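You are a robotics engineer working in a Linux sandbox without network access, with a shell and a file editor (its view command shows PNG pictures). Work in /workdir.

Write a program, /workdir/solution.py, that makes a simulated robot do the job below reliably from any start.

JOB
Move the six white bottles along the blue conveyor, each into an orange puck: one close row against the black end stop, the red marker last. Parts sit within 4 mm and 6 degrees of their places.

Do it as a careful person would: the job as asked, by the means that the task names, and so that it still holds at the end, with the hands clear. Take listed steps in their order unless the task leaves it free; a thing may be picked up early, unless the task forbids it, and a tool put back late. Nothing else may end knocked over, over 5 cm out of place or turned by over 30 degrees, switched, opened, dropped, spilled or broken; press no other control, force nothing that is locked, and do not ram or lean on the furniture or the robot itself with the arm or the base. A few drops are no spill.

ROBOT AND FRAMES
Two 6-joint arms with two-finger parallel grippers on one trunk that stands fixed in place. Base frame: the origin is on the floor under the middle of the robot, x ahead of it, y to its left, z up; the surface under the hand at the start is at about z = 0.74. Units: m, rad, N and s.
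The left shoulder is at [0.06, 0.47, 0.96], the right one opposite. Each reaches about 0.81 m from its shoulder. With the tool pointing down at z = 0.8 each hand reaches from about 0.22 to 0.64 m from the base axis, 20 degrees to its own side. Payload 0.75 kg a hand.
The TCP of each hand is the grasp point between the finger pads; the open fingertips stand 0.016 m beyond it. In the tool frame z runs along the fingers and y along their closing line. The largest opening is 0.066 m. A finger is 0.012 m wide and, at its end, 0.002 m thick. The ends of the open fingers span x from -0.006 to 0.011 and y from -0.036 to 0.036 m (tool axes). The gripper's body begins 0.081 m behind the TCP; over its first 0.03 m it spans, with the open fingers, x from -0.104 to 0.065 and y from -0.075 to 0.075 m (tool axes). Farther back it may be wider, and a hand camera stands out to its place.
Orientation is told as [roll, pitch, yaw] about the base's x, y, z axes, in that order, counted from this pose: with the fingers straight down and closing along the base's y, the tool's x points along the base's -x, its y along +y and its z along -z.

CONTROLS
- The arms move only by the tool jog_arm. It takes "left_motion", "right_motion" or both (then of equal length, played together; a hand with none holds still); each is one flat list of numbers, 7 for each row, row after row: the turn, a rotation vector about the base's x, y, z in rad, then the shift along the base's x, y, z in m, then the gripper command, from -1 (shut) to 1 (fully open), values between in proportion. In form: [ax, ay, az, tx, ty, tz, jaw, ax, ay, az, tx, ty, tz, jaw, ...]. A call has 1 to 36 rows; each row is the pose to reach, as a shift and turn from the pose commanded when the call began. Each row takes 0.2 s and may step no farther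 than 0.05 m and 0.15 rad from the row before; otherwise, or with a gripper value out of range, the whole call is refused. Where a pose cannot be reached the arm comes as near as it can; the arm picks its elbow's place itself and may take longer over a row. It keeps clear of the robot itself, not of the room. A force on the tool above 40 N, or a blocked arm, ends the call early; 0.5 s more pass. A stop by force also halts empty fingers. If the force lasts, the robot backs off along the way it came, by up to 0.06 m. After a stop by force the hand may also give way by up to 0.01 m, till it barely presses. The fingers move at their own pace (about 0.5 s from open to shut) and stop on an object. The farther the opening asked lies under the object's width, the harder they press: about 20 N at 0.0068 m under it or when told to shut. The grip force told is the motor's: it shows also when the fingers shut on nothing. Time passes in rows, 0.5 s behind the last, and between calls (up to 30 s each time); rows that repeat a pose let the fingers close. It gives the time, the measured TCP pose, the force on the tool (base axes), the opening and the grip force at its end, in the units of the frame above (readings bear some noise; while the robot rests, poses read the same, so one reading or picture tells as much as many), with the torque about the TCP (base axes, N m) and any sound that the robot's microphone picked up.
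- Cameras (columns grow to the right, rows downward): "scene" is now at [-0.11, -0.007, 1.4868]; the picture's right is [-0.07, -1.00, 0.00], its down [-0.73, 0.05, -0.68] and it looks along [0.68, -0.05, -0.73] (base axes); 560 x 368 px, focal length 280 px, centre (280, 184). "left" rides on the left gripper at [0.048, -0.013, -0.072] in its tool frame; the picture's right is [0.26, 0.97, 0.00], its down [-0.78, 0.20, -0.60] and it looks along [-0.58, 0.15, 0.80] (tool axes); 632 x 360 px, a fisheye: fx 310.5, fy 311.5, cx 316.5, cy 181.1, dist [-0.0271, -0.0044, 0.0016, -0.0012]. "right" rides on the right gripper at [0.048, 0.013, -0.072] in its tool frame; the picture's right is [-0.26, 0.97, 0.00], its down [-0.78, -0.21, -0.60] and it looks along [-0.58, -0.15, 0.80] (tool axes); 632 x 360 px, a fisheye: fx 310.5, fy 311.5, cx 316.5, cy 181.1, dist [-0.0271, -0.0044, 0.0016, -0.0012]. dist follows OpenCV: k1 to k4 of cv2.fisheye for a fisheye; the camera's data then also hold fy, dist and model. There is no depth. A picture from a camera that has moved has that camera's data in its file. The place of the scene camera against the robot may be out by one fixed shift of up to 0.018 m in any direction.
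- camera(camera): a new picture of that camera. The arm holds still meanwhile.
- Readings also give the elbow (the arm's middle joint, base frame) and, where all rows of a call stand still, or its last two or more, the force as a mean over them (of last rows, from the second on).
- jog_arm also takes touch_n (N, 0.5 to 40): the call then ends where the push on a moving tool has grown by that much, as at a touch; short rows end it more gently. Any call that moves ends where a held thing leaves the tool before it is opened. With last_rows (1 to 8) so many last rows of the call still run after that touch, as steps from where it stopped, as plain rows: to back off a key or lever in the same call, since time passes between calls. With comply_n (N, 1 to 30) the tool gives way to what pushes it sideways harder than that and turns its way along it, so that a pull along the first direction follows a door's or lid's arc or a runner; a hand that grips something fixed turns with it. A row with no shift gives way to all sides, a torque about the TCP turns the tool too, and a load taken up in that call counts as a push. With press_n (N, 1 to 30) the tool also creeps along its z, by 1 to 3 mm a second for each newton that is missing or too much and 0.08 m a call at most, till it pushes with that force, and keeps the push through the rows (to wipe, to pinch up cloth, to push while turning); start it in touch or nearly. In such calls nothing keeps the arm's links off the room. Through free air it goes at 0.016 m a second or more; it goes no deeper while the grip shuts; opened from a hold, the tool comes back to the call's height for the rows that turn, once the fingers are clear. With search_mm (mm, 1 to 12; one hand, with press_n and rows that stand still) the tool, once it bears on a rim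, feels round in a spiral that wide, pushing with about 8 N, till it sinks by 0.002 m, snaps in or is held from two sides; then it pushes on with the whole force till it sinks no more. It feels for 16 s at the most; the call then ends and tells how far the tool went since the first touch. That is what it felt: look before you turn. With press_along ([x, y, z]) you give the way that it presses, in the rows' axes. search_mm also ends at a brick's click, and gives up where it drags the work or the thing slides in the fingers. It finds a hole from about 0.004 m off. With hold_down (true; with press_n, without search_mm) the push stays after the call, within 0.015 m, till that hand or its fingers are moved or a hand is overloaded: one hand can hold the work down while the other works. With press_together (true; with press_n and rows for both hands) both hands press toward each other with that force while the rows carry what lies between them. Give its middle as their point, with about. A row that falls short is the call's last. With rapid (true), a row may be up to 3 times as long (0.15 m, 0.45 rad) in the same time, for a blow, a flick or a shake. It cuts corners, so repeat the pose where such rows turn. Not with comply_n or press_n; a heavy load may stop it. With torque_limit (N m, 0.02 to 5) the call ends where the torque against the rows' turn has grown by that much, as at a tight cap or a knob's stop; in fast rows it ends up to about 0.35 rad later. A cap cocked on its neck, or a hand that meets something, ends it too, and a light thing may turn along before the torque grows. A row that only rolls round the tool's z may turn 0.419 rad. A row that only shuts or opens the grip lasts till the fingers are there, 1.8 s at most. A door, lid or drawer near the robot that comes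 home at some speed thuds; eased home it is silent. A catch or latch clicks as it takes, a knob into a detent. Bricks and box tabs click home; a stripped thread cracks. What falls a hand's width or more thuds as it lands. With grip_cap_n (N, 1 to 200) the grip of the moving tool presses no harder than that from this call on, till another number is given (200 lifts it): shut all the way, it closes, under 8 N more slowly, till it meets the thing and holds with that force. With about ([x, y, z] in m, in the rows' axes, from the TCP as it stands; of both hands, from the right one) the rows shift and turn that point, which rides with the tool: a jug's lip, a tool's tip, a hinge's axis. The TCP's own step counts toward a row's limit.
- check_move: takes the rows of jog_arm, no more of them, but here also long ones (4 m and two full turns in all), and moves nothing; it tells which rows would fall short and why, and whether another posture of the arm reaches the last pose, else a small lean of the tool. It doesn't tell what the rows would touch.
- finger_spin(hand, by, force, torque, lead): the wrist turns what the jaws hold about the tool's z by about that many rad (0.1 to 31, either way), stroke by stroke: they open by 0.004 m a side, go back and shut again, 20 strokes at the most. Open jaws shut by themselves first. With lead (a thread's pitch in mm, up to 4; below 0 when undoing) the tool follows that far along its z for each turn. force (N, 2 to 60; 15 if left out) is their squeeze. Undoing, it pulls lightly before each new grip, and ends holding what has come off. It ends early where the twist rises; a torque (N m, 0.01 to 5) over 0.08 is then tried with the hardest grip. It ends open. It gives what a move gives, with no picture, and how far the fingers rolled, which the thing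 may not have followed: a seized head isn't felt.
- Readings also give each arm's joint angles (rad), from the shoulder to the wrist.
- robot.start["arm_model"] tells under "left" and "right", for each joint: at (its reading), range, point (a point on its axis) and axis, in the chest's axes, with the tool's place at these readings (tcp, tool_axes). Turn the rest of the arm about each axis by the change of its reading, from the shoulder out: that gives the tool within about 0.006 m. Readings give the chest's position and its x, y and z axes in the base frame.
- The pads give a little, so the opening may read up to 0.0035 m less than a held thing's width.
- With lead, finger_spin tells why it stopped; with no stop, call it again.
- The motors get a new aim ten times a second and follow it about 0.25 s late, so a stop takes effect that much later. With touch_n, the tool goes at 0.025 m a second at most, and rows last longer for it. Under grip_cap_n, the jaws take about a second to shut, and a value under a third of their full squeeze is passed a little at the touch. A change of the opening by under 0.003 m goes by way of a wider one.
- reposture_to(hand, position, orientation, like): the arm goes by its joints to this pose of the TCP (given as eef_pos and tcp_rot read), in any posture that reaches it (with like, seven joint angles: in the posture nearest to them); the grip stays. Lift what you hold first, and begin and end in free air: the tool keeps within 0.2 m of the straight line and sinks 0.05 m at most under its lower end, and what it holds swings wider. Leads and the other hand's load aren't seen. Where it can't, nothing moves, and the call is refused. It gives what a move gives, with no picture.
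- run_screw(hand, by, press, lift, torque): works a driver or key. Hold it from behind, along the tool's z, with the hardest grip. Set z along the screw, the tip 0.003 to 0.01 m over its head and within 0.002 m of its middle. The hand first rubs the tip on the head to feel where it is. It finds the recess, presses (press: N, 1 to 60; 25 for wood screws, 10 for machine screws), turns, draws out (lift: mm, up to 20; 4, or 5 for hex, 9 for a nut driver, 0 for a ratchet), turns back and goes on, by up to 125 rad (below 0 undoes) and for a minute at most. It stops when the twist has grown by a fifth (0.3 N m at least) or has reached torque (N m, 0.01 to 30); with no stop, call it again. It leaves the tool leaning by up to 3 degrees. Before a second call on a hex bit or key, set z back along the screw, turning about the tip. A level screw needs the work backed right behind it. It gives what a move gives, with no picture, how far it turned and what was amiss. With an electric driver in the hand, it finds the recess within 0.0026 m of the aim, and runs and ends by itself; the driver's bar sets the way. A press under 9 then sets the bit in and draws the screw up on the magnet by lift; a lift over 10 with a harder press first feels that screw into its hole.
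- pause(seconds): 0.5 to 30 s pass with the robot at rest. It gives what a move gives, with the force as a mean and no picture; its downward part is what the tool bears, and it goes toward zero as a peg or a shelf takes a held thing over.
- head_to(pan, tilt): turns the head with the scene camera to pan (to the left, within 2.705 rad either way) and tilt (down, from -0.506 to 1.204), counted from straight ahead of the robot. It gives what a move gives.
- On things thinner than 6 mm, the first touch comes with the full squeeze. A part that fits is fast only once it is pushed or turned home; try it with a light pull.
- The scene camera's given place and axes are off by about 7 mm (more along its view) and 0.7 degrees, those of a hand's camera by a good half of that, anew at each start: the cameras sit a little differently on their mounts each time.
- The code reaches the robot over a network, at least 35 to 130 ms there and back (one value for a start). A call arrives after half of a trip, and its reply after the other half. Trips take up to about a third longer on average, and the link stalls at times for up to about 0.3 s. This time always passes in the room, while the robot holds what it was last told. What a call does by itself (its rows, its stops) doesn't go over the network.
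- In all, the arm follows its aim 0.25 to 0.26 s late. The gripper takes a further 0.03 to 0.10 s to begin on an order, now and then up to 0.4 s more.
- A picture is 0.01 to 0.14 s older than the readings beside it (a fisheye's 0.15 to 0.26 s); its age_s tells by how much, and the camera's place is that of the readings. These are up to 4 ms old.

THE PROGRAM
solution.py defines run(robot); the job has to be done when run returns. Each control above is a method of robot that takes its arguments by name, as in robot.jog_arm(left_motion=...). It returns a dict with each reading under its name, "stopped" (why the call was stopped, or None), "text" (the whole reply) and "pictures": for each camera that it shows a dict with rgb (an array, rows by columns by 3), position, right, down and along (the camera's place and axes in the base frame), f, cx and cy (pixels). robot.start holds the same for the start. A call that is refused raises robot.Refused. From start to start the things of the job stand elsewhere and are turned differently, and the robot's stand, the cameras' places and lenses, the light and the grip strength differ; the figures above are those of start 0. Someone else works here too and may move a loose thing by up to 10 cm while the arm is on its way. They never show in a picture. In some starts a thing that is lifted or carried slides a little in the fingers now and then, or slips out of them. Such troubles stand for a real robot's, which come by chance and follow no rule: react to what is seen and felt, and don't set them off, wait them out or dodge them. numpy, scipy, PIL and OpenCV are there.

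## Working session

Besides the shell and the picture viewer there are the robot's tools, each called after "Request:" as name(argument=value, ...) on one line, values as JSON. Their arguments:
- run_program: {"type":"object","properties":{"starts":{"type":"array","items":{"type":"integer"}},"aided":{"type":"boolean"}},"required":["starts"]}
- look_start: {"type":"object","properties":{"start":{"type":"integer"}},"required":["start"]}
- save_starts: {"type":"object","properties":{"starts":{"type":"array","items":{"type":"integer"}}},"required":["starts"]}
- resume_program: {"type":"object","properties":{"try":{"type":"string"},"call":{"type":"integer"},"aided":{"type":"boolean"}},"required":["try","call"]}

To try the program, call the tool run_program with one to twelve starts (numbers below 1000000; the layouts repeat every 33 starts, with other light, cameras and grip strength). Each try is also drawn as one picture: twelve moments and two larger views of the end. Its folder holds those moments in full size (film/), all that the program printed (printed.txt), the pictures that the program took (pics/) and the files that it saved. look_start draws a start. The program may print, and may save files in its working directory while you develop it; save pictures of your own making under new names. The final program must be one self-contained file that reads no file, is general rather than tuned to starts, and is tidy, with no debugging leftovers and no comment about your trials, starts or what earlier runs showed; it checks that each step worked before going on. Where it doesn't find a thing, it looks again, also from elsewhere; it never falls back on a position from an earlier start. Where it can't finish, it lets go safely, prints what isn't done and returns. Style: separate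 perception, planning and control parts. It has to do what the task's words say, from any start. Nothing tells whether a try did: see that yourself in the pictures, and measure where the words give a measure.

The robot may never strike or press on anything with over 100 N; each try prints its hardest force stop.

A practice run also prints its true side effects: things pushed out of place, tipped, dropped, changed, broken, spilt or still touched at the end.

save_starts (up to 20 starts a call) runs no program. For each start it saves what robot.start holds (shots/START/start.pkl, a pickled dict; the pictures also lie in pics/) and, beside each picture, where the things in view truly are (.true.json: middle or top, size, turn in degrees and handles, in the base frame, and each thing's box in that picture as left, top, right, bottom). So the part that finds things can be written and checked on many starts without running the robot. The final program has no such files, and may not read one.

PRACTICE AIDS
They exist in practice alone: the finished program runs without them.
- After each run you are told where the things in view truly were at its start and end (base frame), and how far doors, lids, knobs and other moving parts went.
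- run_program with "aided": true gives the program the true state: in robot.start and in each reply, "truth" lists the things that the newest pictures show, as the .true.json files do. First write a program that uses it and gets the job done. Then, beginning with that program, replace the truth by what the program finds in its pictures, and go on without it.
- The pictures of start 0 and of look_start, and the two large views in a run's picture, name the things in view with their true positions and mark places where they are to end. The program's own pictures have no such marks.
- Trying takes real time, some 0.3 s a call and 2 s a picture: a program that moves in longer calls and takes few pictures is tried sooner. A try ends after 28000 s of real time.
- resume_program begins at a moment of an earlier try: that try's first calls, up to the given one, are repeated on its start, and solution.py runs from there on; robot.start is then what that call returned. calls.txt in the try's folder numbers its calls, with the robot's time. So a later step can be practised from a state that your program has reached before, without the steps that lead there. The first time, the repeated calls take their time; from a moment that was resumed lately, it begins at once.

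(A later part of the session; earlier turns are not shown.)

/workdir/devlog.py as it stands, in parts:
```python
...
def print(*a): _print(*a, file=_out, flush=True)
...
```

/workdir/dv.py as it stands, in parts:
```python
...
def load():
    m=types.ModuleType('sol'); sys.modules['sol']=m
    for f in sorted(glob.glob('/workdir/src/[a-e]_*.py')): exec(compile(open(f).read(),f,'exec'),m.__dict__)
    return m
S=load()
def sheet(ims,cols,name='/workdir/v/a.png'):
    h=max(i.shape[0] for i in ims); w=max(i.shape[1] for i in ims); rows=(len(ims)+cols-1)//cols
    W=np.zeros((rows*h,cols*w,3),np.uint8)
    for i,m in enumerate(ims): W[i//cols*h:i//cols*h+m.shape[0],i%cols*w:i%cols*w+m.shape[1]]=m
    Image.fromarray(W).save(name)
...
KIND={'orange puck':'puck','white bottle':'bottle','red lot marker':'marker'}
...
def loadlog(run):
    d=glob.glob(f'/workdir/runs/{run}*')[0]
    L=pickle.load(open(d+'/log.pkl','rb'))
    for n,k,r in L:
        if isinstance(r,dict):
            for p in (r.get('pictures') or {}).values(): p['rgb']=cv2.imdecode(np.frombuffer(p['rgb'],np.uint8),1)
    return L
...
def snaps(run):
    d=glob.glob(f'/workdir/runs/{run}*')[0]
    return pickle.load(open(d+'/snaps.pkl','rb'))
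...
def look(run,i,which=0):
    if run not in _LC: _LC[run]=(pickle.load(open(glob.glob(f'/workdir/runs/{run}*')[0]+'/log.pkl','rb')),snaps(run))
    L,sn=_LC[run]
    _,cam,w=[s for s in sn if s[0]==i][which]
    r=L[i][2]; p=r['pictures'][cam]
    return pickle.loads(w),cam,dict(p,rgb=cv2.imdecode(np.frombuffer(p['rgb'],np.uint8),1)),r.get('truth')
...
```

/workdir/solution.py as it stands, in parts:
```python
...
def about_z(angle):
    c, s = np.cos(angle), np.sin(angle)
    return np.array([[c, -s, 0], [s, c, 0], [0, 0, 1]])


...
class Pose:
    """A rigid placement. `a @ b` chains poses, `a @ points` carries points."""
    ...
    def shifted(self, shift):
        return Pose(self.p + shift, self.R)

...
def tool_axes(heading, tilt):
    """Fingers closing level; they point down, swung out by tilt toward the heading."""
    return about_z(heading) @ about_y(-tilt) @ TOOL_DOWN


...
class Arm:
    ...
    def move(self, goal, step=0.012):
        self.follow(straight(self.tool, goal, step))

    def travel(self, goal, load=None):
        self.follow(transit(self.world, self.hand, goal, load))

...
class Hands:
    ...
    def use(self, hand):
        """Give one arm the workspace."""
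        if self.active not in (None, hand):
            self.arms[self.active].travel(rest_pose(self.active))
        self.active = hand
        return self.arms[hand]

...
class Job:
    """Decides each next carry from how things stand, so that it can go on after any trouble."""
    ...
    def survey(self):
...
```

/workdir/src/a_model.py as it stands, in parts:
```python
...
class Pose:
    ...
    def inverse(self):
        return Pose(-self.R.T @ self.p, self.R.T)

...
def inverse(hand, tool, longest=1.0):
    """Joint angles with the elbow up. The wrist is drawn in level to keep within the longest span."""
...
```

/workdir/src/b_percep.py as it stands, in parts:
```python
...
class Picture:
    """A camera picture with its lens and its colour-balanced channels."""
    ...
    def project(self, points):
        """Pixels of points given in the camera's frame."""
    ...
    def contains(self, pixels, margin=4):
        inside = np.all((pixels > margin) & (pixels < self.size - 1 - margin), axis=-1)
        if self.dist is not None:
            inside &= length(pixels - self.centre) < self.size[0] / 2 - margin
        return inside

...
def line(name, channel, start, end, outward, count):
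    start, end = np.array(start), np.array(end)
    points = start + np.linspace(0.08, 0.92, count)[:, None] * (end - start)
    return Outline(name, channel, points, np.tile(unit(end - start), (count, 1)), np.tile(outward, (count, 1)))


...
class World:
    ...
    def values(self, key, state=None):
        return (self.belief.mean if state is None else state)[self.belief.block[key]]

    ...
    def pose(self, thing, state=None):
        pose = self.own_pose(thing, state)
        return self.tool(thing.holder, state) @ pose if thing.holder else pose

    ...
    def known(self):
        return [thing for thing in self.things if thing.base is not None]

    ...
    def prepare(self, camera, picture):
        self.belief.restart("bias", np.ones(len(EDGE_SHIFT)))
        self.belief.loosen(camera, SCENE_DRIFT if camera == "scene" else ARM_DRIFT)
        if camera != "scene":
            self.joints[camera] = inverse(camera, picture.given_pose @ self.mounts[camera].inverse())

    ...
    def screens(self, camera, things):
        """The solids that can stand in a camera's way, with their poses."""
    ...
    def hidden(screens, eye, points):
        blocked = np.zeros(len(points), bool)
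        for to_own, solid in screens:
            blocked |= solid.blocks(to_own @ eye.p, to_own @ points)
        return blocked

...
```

Request:
run_program(starts=[0,1,2,3,5,6,8,9], aided=true)

```text
start 0: the program ran to its end; ended at 490 s after 288 calls; force stops 0; side effects: none; picture: runs/009_start0/film.png
truly, at the start (base frame, m): orange puck middle [0.384, -0.291, 0.754], turned 86.0 degrees; white bottle middle [0.567, 0.035, 0.85], turned -62.0 degrees; orange puck middle [0.442, -0.155, 0.754], turned 56.0 degrees; white bottle middle [0.564, 0.087, 0.85], turned -53.0 degrees; orange puck middle [0.349, -0.218, 0.754], turned -86.0 degrees; white bottle middle [0.566, 0.139, 0.85], turned -60.0 degrees; orange puck middle [0.315, -0.141, 0.754], turned 158.0 degrees; white bottle middle [0.564, 0.191, 0.85], turned -112.0 degrees; orange puck middle [0.314, -0.059, 0.754], turned -169.0 degrees; white bottle middle [0.565, 0.243, 0.85], turned -90.0 degrees; orange puck middle [0.425, -0.007, 0.754], turned -33.0 degrees; white bottle middle [0.567, 0.295, 0.85], turned -61.0 degrees; red lot marker middle [0.328, 0.102, 0.788], turned 108.0 degrees
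truly, at the end (base frame, m): orange puck middle [0.566, -0.465, 0.816], turned 139.0 degrees; white bottle middle [0.566, -0.465, 0.856], turned -134.0 degrees; orange puck middle [0.565, -0.267, 0.816], turned 60.0 degrees; white bottle middle [0.565, -0.415, 0.856], turned -131.0 degrees; orange puck middle [0.565, -0.415, 0.816], turned -69.0 degrees; white bottle middle [0.563, -0.367, 0.856], turned -143.0 degrees; orange puck middle [0.563, -0.366, 0.816], turned 157.0 degrees; white bottle middle [0.565, -0.317, 0.856], turned -169.0 degrees; orange puck middle [0.564, -0.316, 0.816], turned 123.0 degrees; white bottle middle [0.565, -0.268, 0.856], turned -136.0 degrees; orange puck middle [0.563, -0.218, 0.816], turned -28.0 degrees; white bottle middle [0.563, -0.218, 0.856], turned -128.0 degrees; red lot marker middle [0.565, -0.168, 0.85], turned 44.0 degrees
done

start 1: the program ran to its end; ended at 600 s after 336 calls; force stops 0; side effects: none; picture: runs/009_start1/film.png
truly, at the start (base frame, m): orange puck middle [0.406, -0.251, 0.754], turned -39.0 degrees; white bottle middle [0.617, 0.185, 0.85], turned -62.0 degrees; orange puck middle [0.426, -0.167, 0.754], turned -19.0 degrees; white bottle middle [0.614, 0.237, 0.85], turned -53.0 degrees; orange puck middle [0.445, -0.036, 0.754], turned -7.0 degrees; white bottle middle [0.616, 0.289, 0.85], turned -60.0 degrees; orange puck middle [0.534, 0.03, 0.754], turned 135.0 degrees; white bottle middle [0.614, 0.341, 0.85], turned -112.0 degrees; orange puck middle [0.486, 0.13, 0.754], turned 41.0 degrees; white bottle middle [0.615, 0.393, 0.85], turned -90.0 degrees; orange puck middle [0.386, 0.091, 0.754], turned -94.0 degrees; white bottle middle [0.617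, 0.445, 0.85], turned -61.0 degrees; red lot marker middle [0.409, 0.254, 0.788], turned 175.0 degrees
truly, at the end (base frame, m): orange puck middle [0.613, -0.316, 0.816], turned 14.0 degrees; white bottle middle [0.613, -0.316, 0.856], turned -106.0 degrees; orange puck middle [0.613, -0.266, 0.816], turned 3.0 degrees; white bottle middle [0.614, -0.267, 0.856], turned -152.0 degrees; orange puck middle [0.615, -0.216, 0.816], turned -11.0 degrees; white bottle middle [0.616, -0.217, 0.856], turned -91.0 degrees; orange puck middle [0.613, -0.118, 0.816], turned 104.0 degrees; white bottle middle [0.613, -0.168, 0.856], turned -155.0 degrees; orange puck middle [0.614, -0.069, 0.816], turned 7.0 degrees; white bottle middle [0.614, -0.119, 0.856], turned -121.0 degrees; orange puck middle [0.613, -0.167, 0.816], turned -169.0 degrees; white bottle middle [0.614, -0.069, 0.856], turned -126.0 degrees; red lot marker middle [0.617, -0.019, 0.85], turned -163.0 degrees
done

start 2: the program ran to its end; ended at 559 s after 303 calls; force stops 0; side effects: none; picture: runs/009_start2/film.png
truly, at the start (base frame, m): orange puck middle [0.362, -0.166, 0.754], turned 90.0 degrees; white bottle middle [0.567, 0.135, 0.85], turned -62.0 degrees; orange puck middle [0.46, -0.232, 0.754], turned -97.0 degrees; white bottle middle [0.564, 0.187, 0.85], turned -53.0 degrees; orange puck middle [0.488, -0.094, 0.754], turned -100.0 degrees; white bottle middle [0.566, 0.239, 0.85], turned -60.0 degrees; orange puck middle [0.39, -0.081, 0.754], turned -156.0 degrees; white bottle middle [0.564, 0.291, 0.85], turned -112.0 degrees; orange puck middle [0.31, 0.022, 0.754], turned 9.0 degrees; white bottle middle [0.565, 0.343, 0.85], turned -90.0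 degrees; orange puck middle [0.451, 0.08, 0.754], turned -60.0 degrees; white bottle middle [0.567, 0.395, 0.85], turned -61.0 degrees; red lot marker middle [0.463, 0.175, 0.788], turned -6.0 degrees
truly, at the end (base frame, m): orange puck middle [0.566, -0.366, 0.816], turned 124.0 degrees; white bottle middle [0.566, -0.366, 0.856], turned -126.0 degrees; orange puck middle [0.564, -0.316, 0.816], turned -70.0 degrees; white bottle middle [0.564, -0.317, 0.856], turned -115.0 degrees; orange puck middle [0.564, -0.168, 0.816], turned -57.0 degrees; white bottle middle [0.563, -0.267, 0.856], turned -111.0 degrees; orange puck middle [0.563, -0.266, 0.816], turned -155.0 degrees; white bottle middle [0.566, -0.217, 0.856], turned -169.0 degrees; orange puck middle [0.565, -0.217, 0.816], turned -102.0 degrees; white bottle middle [0.564, -0.168, 0.856], turned -157.0 degrees; orange puck middle [0.563, -0.118, 0.816], turned -73.0 degrees; white bottle middle [0.563, -0.119, 0.856], turned -115.0 degrees; red lot marker middle [0.567, -0.068, 0.85], turned 14.0 degrees
done

start 3: the program ran to its end; ended at 593 s after 339 calls; force stops 0; side effects: none; picture: runs/009_start3/film.png
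truly, at the start (base frame, m): orange puck middle [0.456, -0.248, 0.754], turned 26.0 degrees; white bottle middle [0.617, 0.185, 0.85], turned -62.0 degrees; orange puck middle [0.542, -0.11, 0.754], turned -5.0 degrees; white bottle middle [0.614, 0.237, 0.85], turned -53.0 degrees; orange puck middle [0.481, -0.007, 0.754], turned 1.0 degrees; white bottle middle [0.616, 0.289, 0.85], turned -60.0 degrees; orange puck middle [0.36, 0.04, 0.754], turned -4.0 degrees; white bottle middle [0.614, 0.341, 0.85], turned -112.0 degrees; orange puck middle [0.489, 0.112, 0.754], turned -36.0 degrees; white bottle middle [0.615, 0.393, 0.85], turned -90.0 degrees; orange puck middle [0.393, 0.213, 0.754], turned 169.0 degrees; white bottle middle [0.617, 0.445, 0.85], turned -61.0 degrees; red lot marker middle [0.495, 0.305, 0.788], turned -36.0 degrees
truly, at the end (base frame, m): orange puck middle [0.613, -0.315, 0.816], turned 85.0 degrees; white bottle middle [0.613, -0.316, 0.856], turned -113.0 degrees; orange puck middle [0.615, -0.215, 0.816], turned -34.0 degrees; white bottle middle [0.616, -0.266, 0.856], turned -153.0 degrees; orange puck middle [0.614, -0.166, 0.816], turned -53.0 degrees; white bottle middle [0.616, -0.216, 0.856], turned -161.0 degrees; orange puck middle [0.615, -0.265, 0.816], turned -3.0 degrees; white bottle middle [0.614, -0.165, 0.856], turned -165.0 degrees; orange puck middle [0.616, -0.116, 0.816], turned -96.0 degrees; white bottle middle [0.617, -0.116, 0.856], turned -129.0 degrees; orange puck middle [0.617, -0.066, 0.816], turned -135.0 degrees; white bottle middle [0.617, -0.066, 0.856], turned -128.0 degrees; red lot marker middle [0.616, -0.016, 0.85], turned -76.0 degrees
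done

start 5: the program ran to its end; ended at 403 s after 282 calls; force stops 0; side effects: none; picture: runs/009_start5/film.png
truly, at the start (base frame, m): orange puck middle [0.328, -0.246, 0.754], turned 24.0 degrees; white bottle middle [0.567, 0.135, 0.85], turned -62.0 degrees; orange puck middle [0.493, -0.184, 0.754], turned -81.0 degrees; white bottle middle [0.564, 0.187, 0.85], turned -53.0 degrees; orange puck middle [0.341, 0.046, 0.754], turned -147.0 degrees; white bottle middle [0.566, 0.239, 0.85], turned -60.0 degrees; orange puck middle [0.415, -0.079, 0.754], turned -114.0 degrees; white bottle middle [0.564, 0.291, 0.85], turned -112.0 degrees; orange puck middle [0.497, 0.041, 0.754], turned -73.0 degrees; white bottle middle [0.565, 0.343, 0.85], turned -90.0 degrees; orange puck middle [0.419, 0.178, 0.754], turned 20.0 degrees; white bottle middle [0.567, 0.395, 0.85], turned -61.0 degrees; red lot marker middle [0.451, 0.257, 0.788], turned -172.0 degrees; leaflet middle [0.744, -0.065, 0.873], turned -94.0 degrees
truly, at the end (base frame, m): orange puck middle [0.564, -0.365, 0.816], turned 69.0 degrees; white bottle middle [0.565, 0.133, 0.85], turned -51.0 degrees; orange puck middle [0.566, -0.316, 0.816], turned -125.0 degrees; white bottle middle [0.564, 0.187, 0.85], turned -53.0 degrees; orange puck middle [0.341, 0.046, 0.754], turned -147.0 degrees; white bottle middle [0.566, 0.239, 0.85], turned -60.0 degrees; orange puck middle [0.564, -0.266, 0.816], turned -118.0 degrees; white bottle middle [0.564, 0.291, 0.85], turned -112.0 degrees; orange puck middle [0.497, 0.041, 0.754], turned -73.0 degrees; white bottle middle [0.565, 0.343, 0.85], turned -90.0 degrees; orange puck middle [0.419, 0.178, 0.754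], turned 20.0 degrees; white bottle middle [0.567, 0.395, 0.85], turned -61.0 degrees; red lot marker middle [0.451, 0.257, 0.788], turned -172.0 degrees
done

start 6: the program ran to its end; ended at 582 s after 322 calls; force stops 0; side effects: none; picture: runs/009_start6/film.png
truly, at the start (base frame, m): orange puck middle [0.478, -0.173, 0.754], turned -39.0 degrees; white bottle middle [0.617, 0.235, 0.85], turned -62.0 degrees; orange puck middle [0.543, -0.069, 0.754], turned 14.0 degrees; white bottle middle [0.614, 0.287, 0.85], turned -53.0 degrees; orange puck middle [0.454, 0.075, 0.754], turned 114.0 degrees; white bottle middle [0.616, 0.339, 0.85], turned -60.0 degrees; orange puck middle [0.541, 0.034, 0.754], turned 159.0 degrees; white bottle middle [0.614, 0.391, 0.85], turned -112.0 degrees; orange puck middle [0.453, 0.171, 0.754], turned 154.0 degrees; white bottle middle [0.615, 0.443, 0.85], turned -90.0 degrees; orange puck middle [0.526, 0.281, 0.754], turned 163.0 degrees; white bottle middle [0.617, 0.495, 0.85], turned -61.0 degrees; red lot marker middle [0.308, 0.184, 0.788], turned -34.0 degrees
truly, at the end (base frame, m): orange puck middle [0.614, -0.265, 0.816], turned 8.0 degrees; white bottle middle [0.614, -0.266, 0.856], turned -104.0 degrees; orange puck middle [0.613, -0.216, 0.816], turned -15.0 degrees; white bottle middle [0.613, -0.217, 0.856], turned -105.0 degrees; orange puck middle [0.613, -0.167, 0.816], turned 113.0 degrees; white bottle middle [0.613, -0.167, 0.856], turned -114.0 degrees; orange puck middle [0.614, -0.117, 0.816], turned 118.0 degrees; white bottle middle [0.615, -0.117, 0.856], turned -153.0 degrees; orange puck middle [0.613, -0.068, 0.816], turned -171.0 degrees; white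 bottle middle [0.613, -0.068, 0.856], turned -160.0 degrees; orange puck middle [0.617, -0.018, 0.816], turned 174.0 degrees; white bottle middle [0.617, -0.019, 0.856], turned -76.0 degrees; red lot marker middle [0.617, 0.031, 0.85], turned 7.0 degrees
done

start 8: the program ran to its end; ended at 594 s after 325 calls; force stops 0; side effects: none; picture: runs/009_start8/film.png
truly, at the start (base frame, m): orange puck middle [0.474, -0.22, 0.754], turned -69.0 degrees; white bottle middle [0.617, 0.185, 0.85], turned -62.0 degrees; orange puck middle [0.334, -0.026, 0.754], turned -94.0 degrees; white bottle middle [0.614, 0.237, 0.85], turned -53.0 degrees; orange puck middle [0.425, -0.082, 0.754], turned 76.0 degrees; white bottle middle [0.616, 0.289, 0.85], turned -60.0 degrees; orange puck middle [0.484, 0.049, 0.754], turned 43.0 degrees; white bottle middle [0.614, 0.341, 0.85], turned -112.0 degrees; orange puck middle [0.402, 0.145, 0.754], turned 165.0 degrees; white bottle middle [0.615, 0.393, 0.85], turned -90.0 degrees; orange puck middle [0.428, 0.317, 0.754], turned -144.0 degrees; white bottle middle [0.622, 0.465, 0.85], turned -81.0 degrees; red lot marker middle [0.522, 0.192, 0.788], turned 36.0 degrees
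truly, at the end (base frame, m): orange puck middle [0.614, -0.315, 0.816], turned -13.0 degrees; white bottle middle [0.614, -0.315, 0.856], turned -105.0 degrees; orange puck middle [0.613, -0.266, 0.816], turned -101.0 degrees; white bottle middle [0.613, -0.267, 0.856], turned -124.0 degrees; orange puck middle [0.614, -0.216, 0.816], turned -8.0 degrees; white bottle middle [0.614, -0.217, 0.856], turned -98.0 degrees; orange puck middle [0.614, -0.167, 0.816], turned -41.0 degrees; white bottle middle [0.614, -0.167, 0.856], turned -159.0 degrees; orange puck middle [0.613, -0.117, 0.816], turned 91.0 degrees; white bottle middle [0.613, -0.118, 0.856], turned -179.0 degrees; orange puck middle [0.616, -0.067, 0.816], turned -120.0 degrees; white bottle middle [0.616, -0.068, 0.856], turned -148.0 degrees; red lot marker middle [0.617, -0.018, 0.85], turned 57.0 degrees
done

start 9: the program ran to its end; ended at 601 s after 337 calls; force stops 0; side effects: none; picture: runs/009_start9/film.png
truly, at the start (base frame, m): orange puck middle [0.395, -0.342, 0.754], turned 51.0 degrees; white bottle middle [0.557, 0.124, 0.85], turned 166.0 degrees; orange puck middle [0.368, -0.163, 0.754], turned -37.0 degrees; white bottle middle [0.564, 0.187, 0.85], turned -53.0 degrees; orange puck middle [0.486, -0.094, 0.754], turned 168.0 degrees; white bottle middle [0.566, 0.239, 0.85], turned -60.0 degrees; orange puck middle [0.347, -0.064, 0.754], turned -178.0 degrees; white bottle middle [0.564, 0.291, 0.85], turned -112.0 degrees; orange puck middle [0.461, 0.07, 0.754], turned 159.0 degrees; white bottle middle [0.565, 0.343, 0.85], turned -90.0 degrees; orange puck middle [0.355, 0.144, 0.754], turned -21.0 degrees; white bottle middle [0.567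, 0.395, 0.85], turned -61.0 degrees; red lot marker middle [0.451, 0.249, 0.788], turned -30.0 degrees
truly, at the end (base frame, m): orange puck middle [0.564, -0.365, 0.816], turned 113.0 degrees; white bottle middle [0.564, -0.366, 0.856], turned 102.0 degrees; orange puck middle [0.563, -0.315, 0.816], turned -21.0 degrees; white bottle middle [0.564, -0.316, 0.856], turned -126.0 degrees; orange puck middle [0.563, -0.216, 0.816], turned 119.0 degrees; white bottle middle [0.564, -0.266, 0.856], turned -104.0 degrees; orange puck middle [0.564, -0.265, 0.816], turned 180.0 degrees; white bottle middle [0.563, -0.216, 0.856], turned -148.0 degrees; orange puck middle [0.563, -0.166, 0.816], turned 78.0 degrees; white bottle middle [0.564, -0.166, 0.856], turned -157.0 degrees; orange puck middle [0.564, -0.117, 0.816], turned -120.0 degrees; white bottle middle [0.563, -0.118, 0.856], turned -116.0 degrees; red lot marker middle [0.566, -0.067, 0.85], turned -68.0 degrees
done
```

```bash
cd /workdir; for s in 0 1 2 3 5 6 8 9; do echo == $s; grep -E "Trouble|ROW|STOPPED|Error|^sim" runs/009_start$s/out.txt | cut -c1-220 | uniq -c | head -12; done; grep -h -m2 -A8 '"orange puck"\|red lot' shots/0/pics/*scene*.true.json 2>/dev/null | tr -d ' \n' | cut -c1-600; ls shots/0 shots/0/pics start0/pics
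```

```text
== 0
      1    ROW [[1.3, 0.1], [-0.2, 0.1], [-1.9, -0.5], [-0.7, -0.7], [0.3, -1.2], [-2.3, -2.0], [-0.1, -1.5]] [[2.1, 0.3], [0.3, 0.2], [-1.3, -0.9], [0.4, -1.5], [0.9, -1.9], [-1.7, -2.5]]
      1 sim 490.2 calls 289 pictures 60 real 833 cpu 55
== 1
      1 Trouble: bottle 5 sits badly in the fingers
      1 Trouble: bottle 5 is not seen where it was set down
      1    ROW [[-1.5, 0.8], [-1.3, 0.7], [0.7, 0.4], [-1.9, -0.3], [-1.1, -0.9], [-0.9, -1.3], [2.0, -1.8]] [[-0.9, 0.9], [-0.2, 0.1], [1.7, 0.4], [-1.3, -0.5], [0.2, -1.3], [-0.2, -1.5]]
      1 sim 599.8 calls 337 pictures 73 real 1035 cpu 73
== 2
      1    ROW [[0.5, 0.1], [-1.6, -0.4], [-2.4, -0.6], [-0.5, -1.0], [-1.9, -1.7], [-2.3, -2.2], [1.6, -1.9]] [[1.9, -0.7], [-0.5, -1.5], [-2.0, -1.4], [1.0, -1.3], [-0.6, -2.3], [-1.4, -2.6]]
      1 sim 559.0 calls 304 pictures 66 real 913 cpu 61
== 3
      1 Trouble: bottle 4 is not seen where it was set down
      1    ROW [[-2.2, 0.4], [0.1, 0.4], [0.3, 0.9], [-1.1, 0.6], [1.4, 1.2], [1.8, 1.2], [1.5, 1.5]] [[-1.5, -0.2], [1.6, -0.2], [1.4, 0.3], [0.1, 0.9], [2.8, 1.1], [3.3, 1.1]]
      1 sim 592.7 calls 340 pictures 72 real 977 cpu 68
== 5
      1    STOPPED 60 stopped in row 8 (left hand): the held thing left the tool; the commanded pose is now the measured one
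      1 Trouble: the left arm stopped in row 8 (left hand): the held thing left the tool; the commanded pose is now the measured one
     24 Trouble: the fingers did not get round bottle 4
      1 sim 402.5 calls 283 pictures 65 real 641 cpu 59
== 6
      1 Trouble: puck 4 is not where it was
      1    ROW [[-0.7, 0.6], [-1.6, -0.0], [-1.2, -0.3], [0.0, -0.4], [-1.8, -0.8], [2.5, -1.1], [2.3, -1.2]] [[-0.0, -0.5], [-0.8, -0.7], [-0.7, -0.9], [1.1, -0.8], [-1.2, -1.5], [3.4, -1.2]]
      1 sim 581.8 calls 323 pictures 68 real 946 cpu 65
== 8
      1 Trouble: bottle 5 is not where it was
      1    ROW [[-1.0, 0.1], [-2.0, -0.7], [-1.2, -0.7], [-1.2, -1.1], [-1.9, -1.4], [0.5, -1.5], [2.1, -1.8]] [[0.1, 0.1], [-1.1, -1.2], [-0.4, -1.4], [0.0, -1.4], [-1.0, -2.3], [1.5, -2.1]]
      1 sim 593.7 calls 326 pictures 70 real 969 cpu 67
== 9
      1 Trouble: puck 3 is not where it was
      1 Trouble: the fingers did not get round puck 5
      1    ROW [[-1.2, 0.7], [-1.8, 0.8], [-1.2, 0.6], [-2.0, 0.4], [-2.1, -0.1], [-1.7, -0.6], [1.4, -0.6]] [[-0.6, -0.0], [-1.0, 0.1], [-0.4, 0.1], [-1.4, -0.2], [-0.9, -0.2], [-1.2, -1.1]]
      1 sim 600.9 calls 338 pictures 71 real 1022 cpu 64
{"time_s":0.0,"things":[{"name":"orangepuck","centre":[0.384,-0.291,0.754],"size":[0.05,0.05,0.028],"yaw":86.0,"tilt":0,"foot_top_z":[0.74,0.768],"box":[352,213,370,231]},{"name":"whitebottle","centre":[0.567,0.035,0.85],"size":[0.035,0.035,0.096],"yaw":-62.0,"tilt":0,"foot_top_z":[0.802,0.898],"box":[248,152,260,180]},{"name":"orangepuck","centre":[0.442,-0.155,0.754],"size":[0.05,0.05,0.028],"yaw":56.0,"tilt":0,"foot_top_z":[0.74,0.768],"box":[307,202,323,219]},{"name":"whitebottle","centre":[0.564,0.087,0.85],"size":[0.035,0.035,0.096],"yaw":-53.0,"tilt":0,"foot_top_z":[0.802,0.898],"box":[
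shots/0:
pics
start.pkl

shots/0/pics:
000_left.json
000_left.png
000_left.true.json
000_right.json
000_right.png
000_right.true.json
000_scene.json
000_scene.png
000_scene.true.json

start0/pics:
000_left.json
000_left.png
000_right.json
000_right.png
000_scene.json
000_scene.png
```

View /workdir/runs/009_start0/film.png

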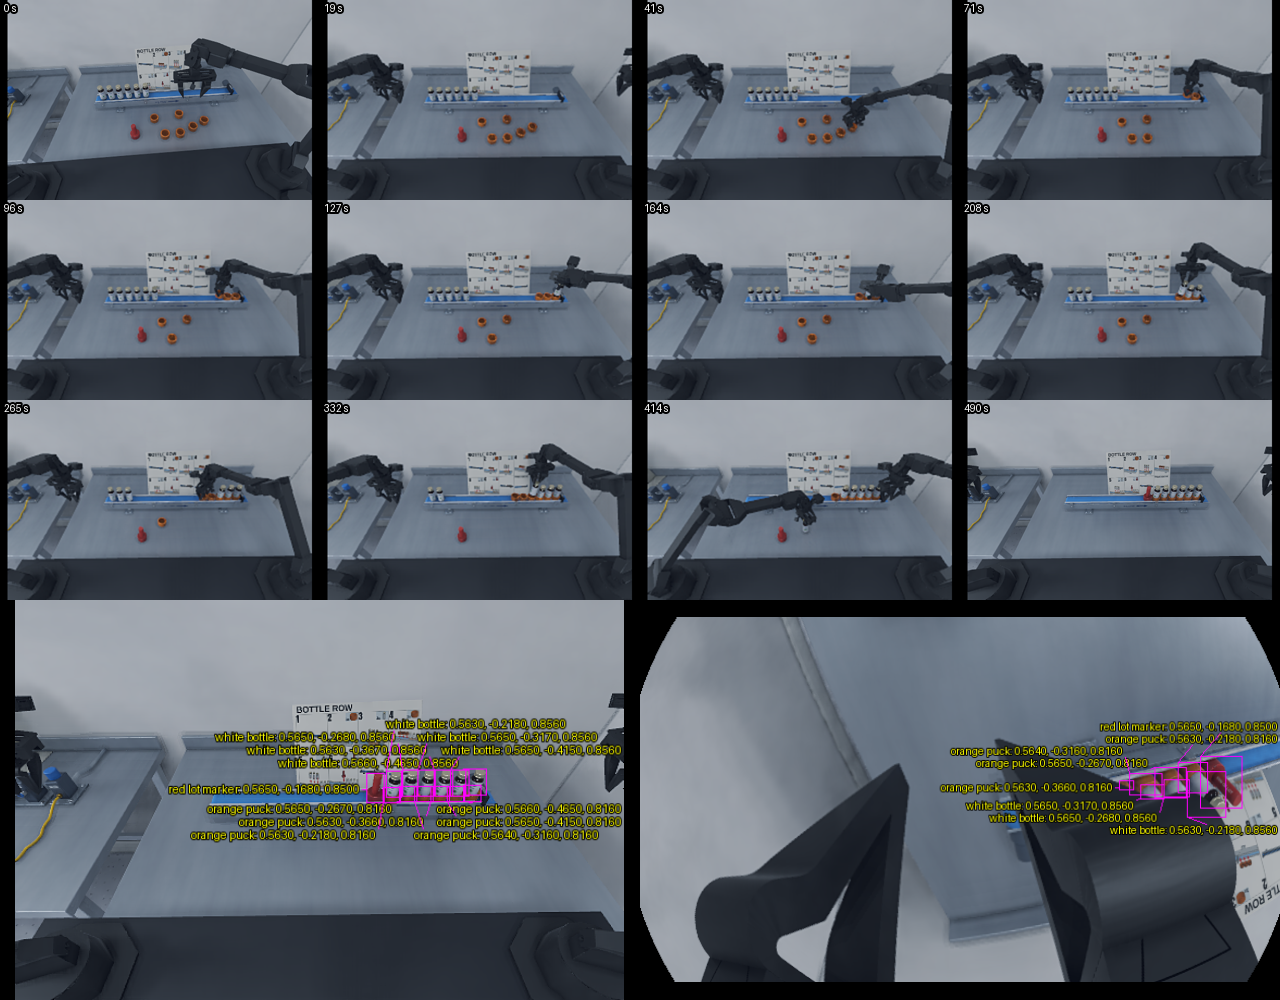

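```bash
cd /workdir; grep -l -i "card\|leaflet" *.py; ls v; cat > t8.py <<'E'
from dv import *
# rank hand pictures by nearness to the card's lower right panel
L=loadlog('009_start5'); 
print([x for l in L if isinstance(l[2],dict) for x in l[2].get('truth') or [] if x['name'] not in KIND][:1])
for run in ('009_start1','009_start3','009_start6','009_start8','009_start2','009_start9','009_start0'):
    L=pickle.load(open(f'runs/{run}/log.pkl','rb'))
    print(run,[(x['name'],x['centre'],x['size'],x['yaw']) for l in L if isinstance(l[2],dict) for x in l[2].get('truth') or [] if x['name'] not in KIND][:1])
E
python3 t8.py
```

```text
solution.py
004_start2a.png
004_start2b.png
004_start7a.png
004_start7b.png
005_start2a.png
005_start2b.png
a.png
b.png
stopviews.pkl
[{'name': 'leaflet', 'centre': [0.744, -0.065, 0.873], 'size': [0.42, 0.193, 0.265], 'yaw': -94.0, 'tilt': 0, 'foot_top_z': [0.74, 1.005]}]
009_start1 [('leaflet', [0.788, -0.021, 0.873], [0.42, 0.193, 0.265], -80.0)]
009_start3 [('leaflet', [0.794, 0.099, 0.873], [0.42, 0.193, 0.265], -100.0)]
009_start6 [('leaflet', [0.823, 0.135, 0.873], [0.42, 0.193, 0.265], -94.0)]
009_start8 [('leaflet', [0.794, 0.045, 0.873], [0.42, 0.193, 0.265], -82.0)]
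009_start2 [('leaflet', [0.782, 0.102, 0.873], [0.42, 0.193, 0.265], -90.0)]
009_start9 [('leaflet', [0.733, 0.104, 0.873], [0.42, 0.193, 0.265], -90.0)]
009_start0 [('leaflet', [0.742, -0.125, 0.873], [0.42, 0.193, 0.265], -87.0)]
```

```bash
cd /workdir; cat > exp3.py <<'E'

def _exp(self):
    self.survey()
    arm = self.hands.use("right")
    for y, x, z, tilt in ((-0.275, 0.55, 0.89, 0.7), (-0.27, 0.565, 0.885, 0.75), (-0.18, 0.56, 0.885, 0.72)):
        axes = tool_axes(0.05, tilt) @ about_z(-0.26)
        eye = Pose(R=axes) @ self.world.mounts["right"]
        goal = Pose(np.array([x, y, z]) - eye.p, axes)
        arm.travel(goal.shifted((-0.06, 0, 0.03)))
        arm.move(goal)
        self.robot.camera(camera="right")
        arm.move(goal.shifted((-0.06, 0, 0.03)))
Job.work = _exp
E
cat src/[a-e]_*.py exp3.py devlog.py > solution.py; for s in 5 1 3 9; do echo == $s; grep -B7 -A3 -m2 Trouble runs/009_start$s/out.txt | cut -c1-200 | head -32; done
```

```text
== 5
   54 look right .C.C..C...... [562.0, -391.6]
   placed true [564, -266, 816] t0 err [-3.5, -0.8, -0.0]
54 bottle 4 [564.6, 135.3, 802.0] -> ('left', [415.0, -55.0, 740.0], -55.0, 1.19, [-44.0, -56.0, 20.0])
   57 look left .....C..CCC.. [562.0, -391.7]
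   settle [0.3, 0.2, 1.1] [0.3, 0.2, 1.1] 0 
   gripped 0.027 32.8 true [567, 135, 850] t0 err [-2.9, -1.2, -0.0]
   STOPPED 60 stopped in row 8 (left hand): the held thing left the tool; the commanded pose is now the measured one
Trouble: the left arm stopped in row 8 (left hand): the held thing left the tool; the commanded pose is now the measured one
   66 look left .........CM.. [562.0, -391.7]
   68 look left C...CC.CC.MCC [561.9, -391.6]
   70 look left .CCC.CC..CC.. [562.0, -391.5]
70 bottle 4 [563.6, 131.8, 802.0] -> ('left', [415.0, -55.0, 740.0], -55.0, 1.19, [-44.0, -56.0, 20.0])
   72 look left .........CC.. [562.0, -391.5]
Trouble: the fingers did not get round bottle 4
   79 look left ...C..C...C.. [562.0, -391.5]
79 bottle 4 [563.2, 131.6, 802.0] -> ('left', [415.0, -55.0, 740.0], -55.0, 1.19, [-44.0, -56.0, 20.0])
   81 look left .........CC.. [562.0, -391.5]
== 1
   gripped 0.0273 33.2 true [471, 109, 788] t0 err [5.1, 0.9, 0.0]
   276 look right .......CC.... [622.5, -340.5]
   held False shift [0.0, 0.0, 0.0] turn [0.0, 0.0, 0.0] lean 0.8 true [614, -27, 886] t1 err [7.0, 2.5, -1.1]
   278 look right .......CC.... [622.5, -340.5]
   held False shift [0.0, 0.0, 0.0] turn [0.0, 0.0, 0.0] lean 0.4 true [613, -26, 889] t0 err [7.0, 2.6, -1.9]
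   280 look right .......CC.... [622.5, -340.5]
   held False shift [0.0, 0.0, 0.0] turn [0.0, 0.0, 0.0] lean 0.1 true [614, -26, 890] t0 err [6.9, 2.6, -1.2]
Trouble: bottle 5 sits badly in the fingers
   285 look right .CC.C......C. [622.5, -340.5]
   held True shift [0.1, 0.2, -3.5] turn [-0.0, 0.3, 0.1] lean 0.4 true [512, -43, 800] t0 err [4.2, 1.7, 1.4]
   lower [-1.3, -1.1, -1.9] true [515, -43, 788] t0 err [3.8, 2.1, 1.1] [-6.6, -7.1, 3.1]
--
   settle [0.0, 0.9, 1.1] [0.0, 0.9, 1.1] 0 
   gripped 0.027 33.3 true [518, -42, 788] t0 err [6.9, 1.7, -0.0]
   296 look right .......CC..C. [622.4, -340.4]
   held True shift [0.4, -1.2, -0.5] turn [0.3, 0.1, -0.3] lean 0.7 true [614, -29, 887] t1 err [6.6, 2.3, -0.4]
   settle [-0.2, -0.3, 2.8] [-0.2, -0.3, 2.8] 0 true [615, -24, 880] t1 err [6.5, 1.7, -0.8]
   lower [-1.3, -0.0, -4.0] true [613, -24, 867] t1 err [7.1, 1.3, -1.0] [3.4, 2.1, 1.9]
   303 look right .C..C..CC.C.C [622.3, -340.5]
Trouble: bottle 5 is not seen where it was set down
   309 look right .CC.C..CC.C.C [622.3, -340.5]
309 marker [411.2, 254.6, 740.0] -> ('left', [619.9, -11.1, 802.0], -17.5, 1.19, [-62.0, -41.0, 50.0])
   312 look left C.....CCC.CCC [622.4, -340.5]
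== 3
   settle [1.2, 0.0, -0.7] [1.2, 0.0, -0.7] 0 
   gripped 0.0272 31.9 true [453, 112, 788] t1 err [4.8, -1.2, -0.0]
   291 look right .........CCC. [618.5, -343.6]
   held True shift [1.4, -1.2, -2.0] turn [0.4, 1.0, -0.5] lean 1.4 true [616, -22, 887] t1 err [2.9, -1.9, 0.1]
   settle [1.0, 0.2, 5.9] [2.0, -2.0, 4.2] 5 true [615, -20, 878] t1 err [3.1, -2.5, -0.2]
   lower [-1.7, 2.7, 1.5] true [615, -20, 871] t1 err [3.3, -2.0, 0.5] [10.0, 10.5, -1.6]
   303 look right .......C.C.CC [618.4, -343.8]
Trouble: bottle 4 is not seen where it was set down
   309 look right .......C.CCCC [618.4, -343.7]
   311 look right .......CCCCCC [618.4, -343.7]
   313 look right ...C...CCCCCC [618.4, -343.7]
== 9
   held True shift [-0.3, -0.4, -0.9] turn [0.1, 0.2, -0.0] lean 0.5 true [564, -358, 842] t0 err [1.6, 4.1, 0.4]
   settle [0.4, 0.7, 0.4] [0.4, 0.7, 0.4] 0 true [564, -358, 833] t0 err [2.1, 4.1, -0.4]
   lower [-0.2, -0.6, -0.4] true [565, -358, 821] t0 err [1.2, 4.2, -0.4] [0.5, 0.6, 2.7]
   28 look right ....CCC...... [567.2, -386.9]
   placed true [563, -365, 816] t0 err [1.9, 4.1, 0.0]
28 puck 3 [368.6, -158.4, 740.0] -> ('right', [566.8, -305.9, 802.0], -313.9, 0.56, [45.0, 48.0, 0.0])
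   30 look right ...C.CC...... [567.2, -386.9]
Trouble: puck 3 is not where it was
   36 look right ...C.CC...... [567.2, -386.9]
   38 look right ...C.CC...... [567.2, -386.9]
38 puck 3 [370.9, -234.5, 740.0] -> ('right', [566.9, -305.7, 802.0], -313.9, 0.56, [37.0, 48.0, 0.0])
--
   settle [1.1, 1.1, 0.5] [-0.4, 0.0, 0.5] 1 true [565, -202, 833] t1 err [2.7, 1.5, -0.5]
   lower [-0.1, -2.0, -1.4] true [565, -204, 820] t1 err [2.3, 1.6, -0.4] [0.2, 0.7, 2.9]
   171 look right .C....C.C.... [568.0, -388.5]
   placed true [564, -207, 816] t0 err [2.3, 2.9, -0.0]
171 puck 5 [461.5, 73.8, 740.0] -> ('right', [567.1, -149.1, 802.0], -165.5, 0.83, [44.0, -38.0, 25.0])
   173 look right ..C..C....C.. [568.0, -388.5]
   settle [2.4, 1.0, 0.1] [-0.3, 1.1, -4.2] 5 
Trouble: the fingers did not get round puck 5
   185 look right ..C..C....C.. [568.0, -388.5]
185 puck 5 [462.3, 73.8, 740.0] -> ('right', [567.1, -149.3, 802.0], -165.5, 0.82, [44.0, -38.0, 25.0])
   187 look right ..C..C....C.. [568.0, -388.5]
```

Request:
run_program(starts=[0], aided=true)

```text
start 0: the program ran to its end; ended at 56 s after 28 calls; force stops 0; side effects: none; picture: runs/010_start0/film.png
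truly, at the start (base frame, m): orange puck middle [0.384, -0.291, 0.754], turned 86.0 degrees; white bottle middle [0.567, 0.035, 0.85], turned -62.0 degrees; orange puck middle [0.442, -0.155, 0.754], turned 56.0 degrees; white bottle middle [0.564, 0.087, 0.85], turned -53.0 degrees; orange puck middle [0.349, -0.218, 0.754], turned -86.0 degrees; white bottle middle [0.566, 0.139, 0.85], turned -60.0 degrees; orange puck middle [0.315, -0.141, 0.754], turned 158.0 degrees; white bottle middle [0.564, 0.191, 0.85], turned -112.0 degrees; orange puck middle [0.314, -0.059, 0.754], turned -169.0 degrees; white bottle middle [0.565, 0.243, 0.85], turned -90.0 degrees; orange puck middle [0.425, -0.007, 0.754], turned -33.0 degrees; white bottle middle [0.567, 0.295, 0.85], turned -61.0 degrees; red lot marker middle [0.328, 0.102, 0.788], turned 108.0 degrees
truly, at the end (base frame, m): orange puck middle [0.384, -0.291, 0.754], turned 86.0 degrees; white bottle middle [0.567, 0.035, 0.85], turned -62.0 degrees; orange puck middle [0.442, -0.155, 0.754], turned 56.0 degrees; white bottle middle [0.564, 0.087, 0.85], turned -53.0 degrees; orange puck middle [0.349, -0.218, 0.754], turned -86.0 degrees; white bottle middle [0.566, 0.139, 0.85], turned -60.0 degrees; orange puck middle [0.315, -0.141, 0.754], turned 158.0 degrees; white bottle middle [0.564, 0.191, 0.85], turned -112.0 degrees; orange puck middle [0.314, -0.059, 0.754], turned -169.0 degrees; white bottle middle [0.565, 0.243, 0.85], turned -90.0 degrees; orange puck middle [0.425, -0.007, 0.754], turned -33.0 degrees; white bottle middle [0.567, 0.295, 0.85], turned -61.0 degrees; red lot marker middle [0.328, 0.102, 0.788], turned 108.0 degrees
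done
```

```bash
cd /workdir; cat > t8.py <<'E'
from dv import *
L=loadlog('010_start0'); idx=[i for i,l in enumerate(L) if l[0]=='camera'][-3:]; print(idx)
ims=[]
for i in idx:
    d=L[i][2]['pictures']['right']; pic=S.Picture(d); eye=pic.given_pose
    # card plane
    yaw=np.radians(3); n=S.about_z(yaw); lean=np.radians(20)
    o=np.array([0.742,-0.125,0.74])+n@[-0.0965,0,0]; u=n@[0,-1,0]; v=n@[np.sin(lean),0,np.cos(lean)]
    cu=(np.array([0,eye.p[1],0])-o)@u
    U,V=np.meshgrid(cu+np.arange(-0.08,0.08,0.00025),np.arange(0.125,0.015,-0.00025))
    px=pic.project(eye.inverse()@(o+U[...,None]*u+V[...,None]*v)).astype(np.float32)
    ims.append(cv2.remap(d['rgb'],px[...,0],px[...,1],cv2.INTER_CUBIC))
ims.append(L[idx[1]][2]['pictures']['right']['rgb'])
sheet(ims,2); pickle.dump(ims,open('v/card.pkl','wb'))
E
python3 t8.py
```

```text
[17, 21, 25]
```

View /workdir/v/a.png

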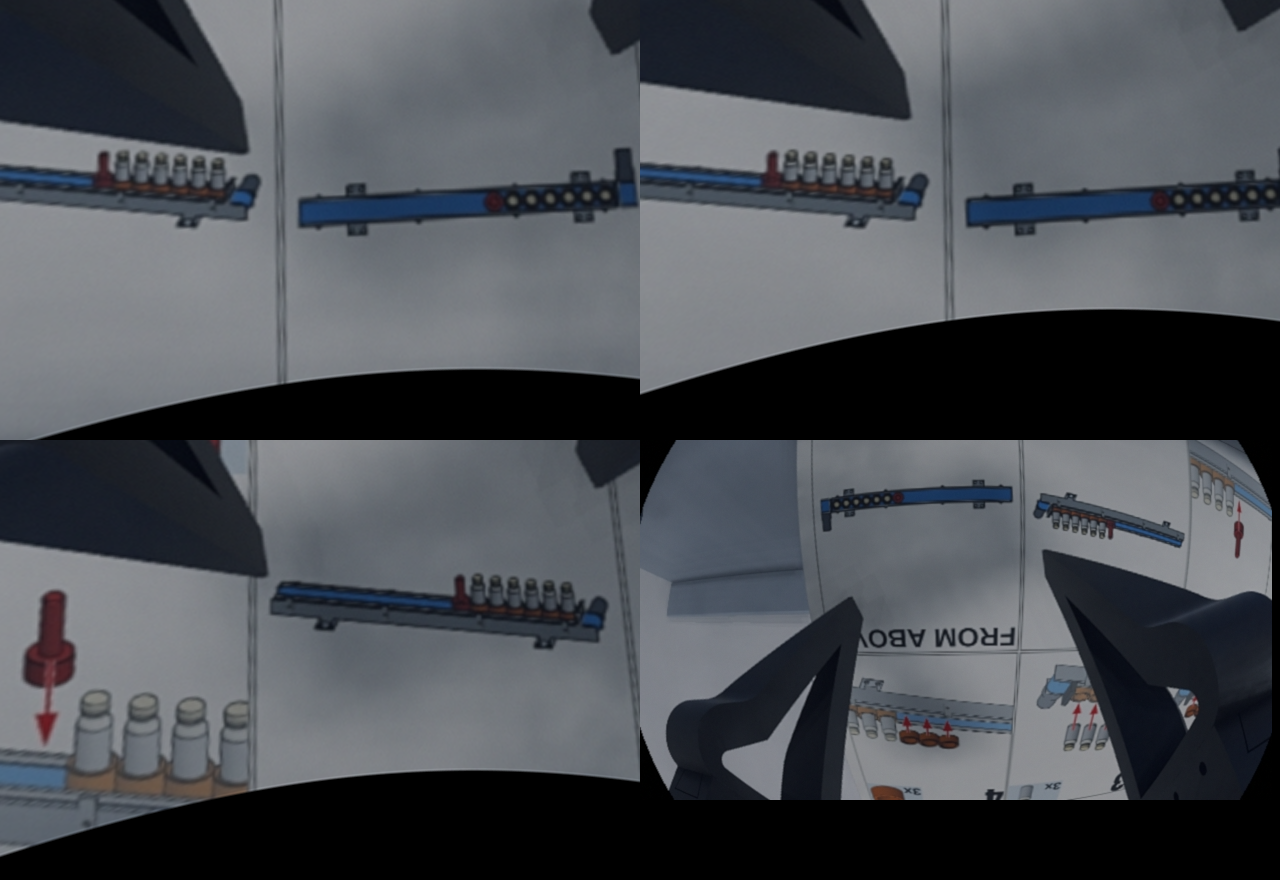

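```bash
cd /workdir; cat > t8.py <<'E'
from dv import *
L=loadlog('010_start0'); ims=[]
for i in (17,21):
    d=L[i][2]['pictures']['right']; pic=S.Picture(d); eye=pic.given_pose
    yaw=np.radians(3); n=S.about_z(yaw); lean=np.radians(20)
    o=np.array([0.742,-0.125,0.74])+n@[-0.0965,0,0]; u=n@[0,-1,0]; v=n@[np.sin(lean),0,np.cos(lean)]
    cu=(np.array([0,eye.p[1],0])-o)@u+(0.0 if i==17 else 0.007)
    U,V=np.meshgrid(np.arange(-0.012,0.09,0.00008),np.arange(0.010,-0.010,-0.00008))
    V=V+0.0715+0.062*(U+0.005)
    px=pic.project(eye.inverse()@(o+(U+cu)[...,None]*u+V[...,None]*v)).astype(np.float32)
    im=cv2.remap(d['rgb'],px[...,0],px[...,1],cv2.INTER_LANCZOS4); ims.append(np.clip(im*1.8,0,255).astype(np.uint8))
pickle.dump(ims,open('v/card.pkl','wb'))
sheet(ims,1)
E
python3 t8.py; python3 snap.py 009_start0 > /tmp/s.txt 2>&1; cat /tmp/s.txt
```

```text
done
009_start0 60 288 289
```

View /workdir/v/a.png

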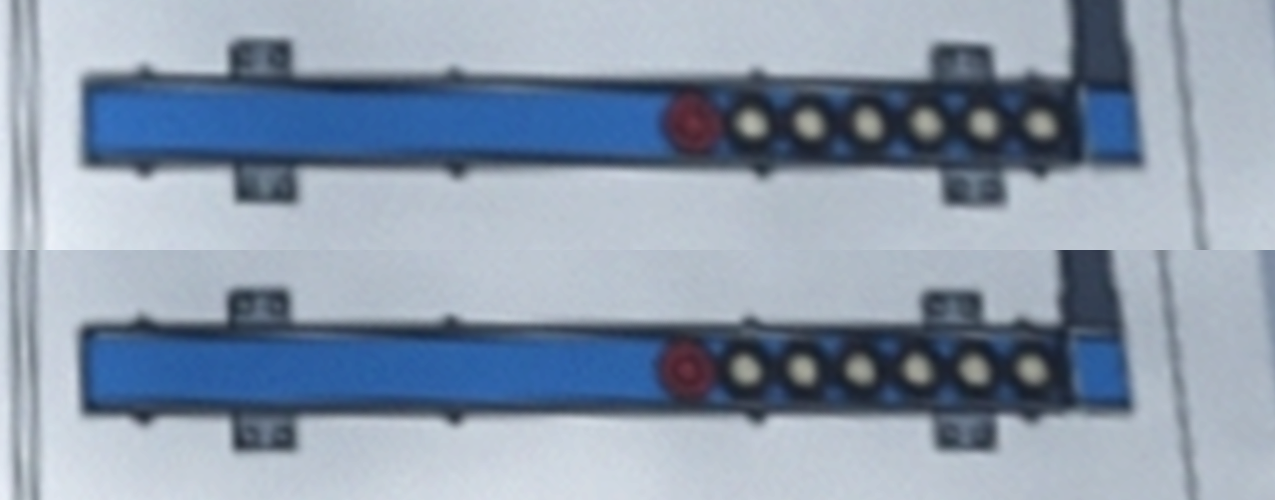

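```bash
cd /workdir; cat > t8.py <<'E'
from dv import *
run='009_start0'
sn=snaps(run); wl=pickle.loads(sn[-1][2])
Y,Z=np.meshgrid(np.arange(0.9,-0.1,-0.0008),np.arange(0.02,-0.065,-0.0008))
rows=[]
for plane in ('side','foot'):
  best=np.zeros(Y.shape[1])+9; out=np.zeros(Y.shape+(3,),np.uint8)
  for i,cam,_ in sn[1:]:
    w,cam,d,tr=look(run,i); pic=S.Picture(d); w.belief.mean=wl.belief.mean*0+w.belief.mean
    for h in S.HANDS: w.belief.mean[w.belief.block[h]]=wl.values(h)
    w.belief.mean[w.belief.block['belt']]=wl.values('belt'); w.prepare(cam,pic)
    eye=w.eye(cam,pic); belt=w.pose(w.belt)
    P=np.stack([np.full(Y.shape,-0.039),Y,Z],-1) if plane=='side' else np.stack([-0.07+0.6*(Z+0.04),Y,np.full(Y.shape,-0.058)],-1)
    P=belt@P; px=pic.project(eye.inverse()@P)
    mid=P[[25,50,80]]; ok=pic.contains(px[[25,50,80]]).all(0)&~w.hidden(w.screens(cam,w.known()),eye.p is None or eye,mid.reshape(-1,3)).reshape(3,-1).any(0)
    dv_=mid[1]-eye.p; cost=np.linalg.norm(dv_,axis=1)+2*np.abs(dv_[:,1])+9*(dv_[:,0]<0.06)+9*~ok
    im=cv2.remap(d['rgb'],px[...,0].astype(np.float32),px[...,1].astype(np.float32),cv2.INTER_CUBIC)
    m=cost<best; out[:,m]=im[:,m]; best[m]=cost[m]
  out=np.clip(out*1.5,0,255).astype(np.uint8)
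  for y in np.arange(-0.05,0.9,0.05):
    x=int(round((0.9-y)/0.0008)); cv2.line(out,(x,0),(x,10),(255,255,0),1); cv2.putText(out,str(round(y*1000)),(x+2,12),0,0.35,(255,255,0),1)
  rows.append(out)
sheet(rows,1)
E
python3 t8.py
```

```text
(no output)
```

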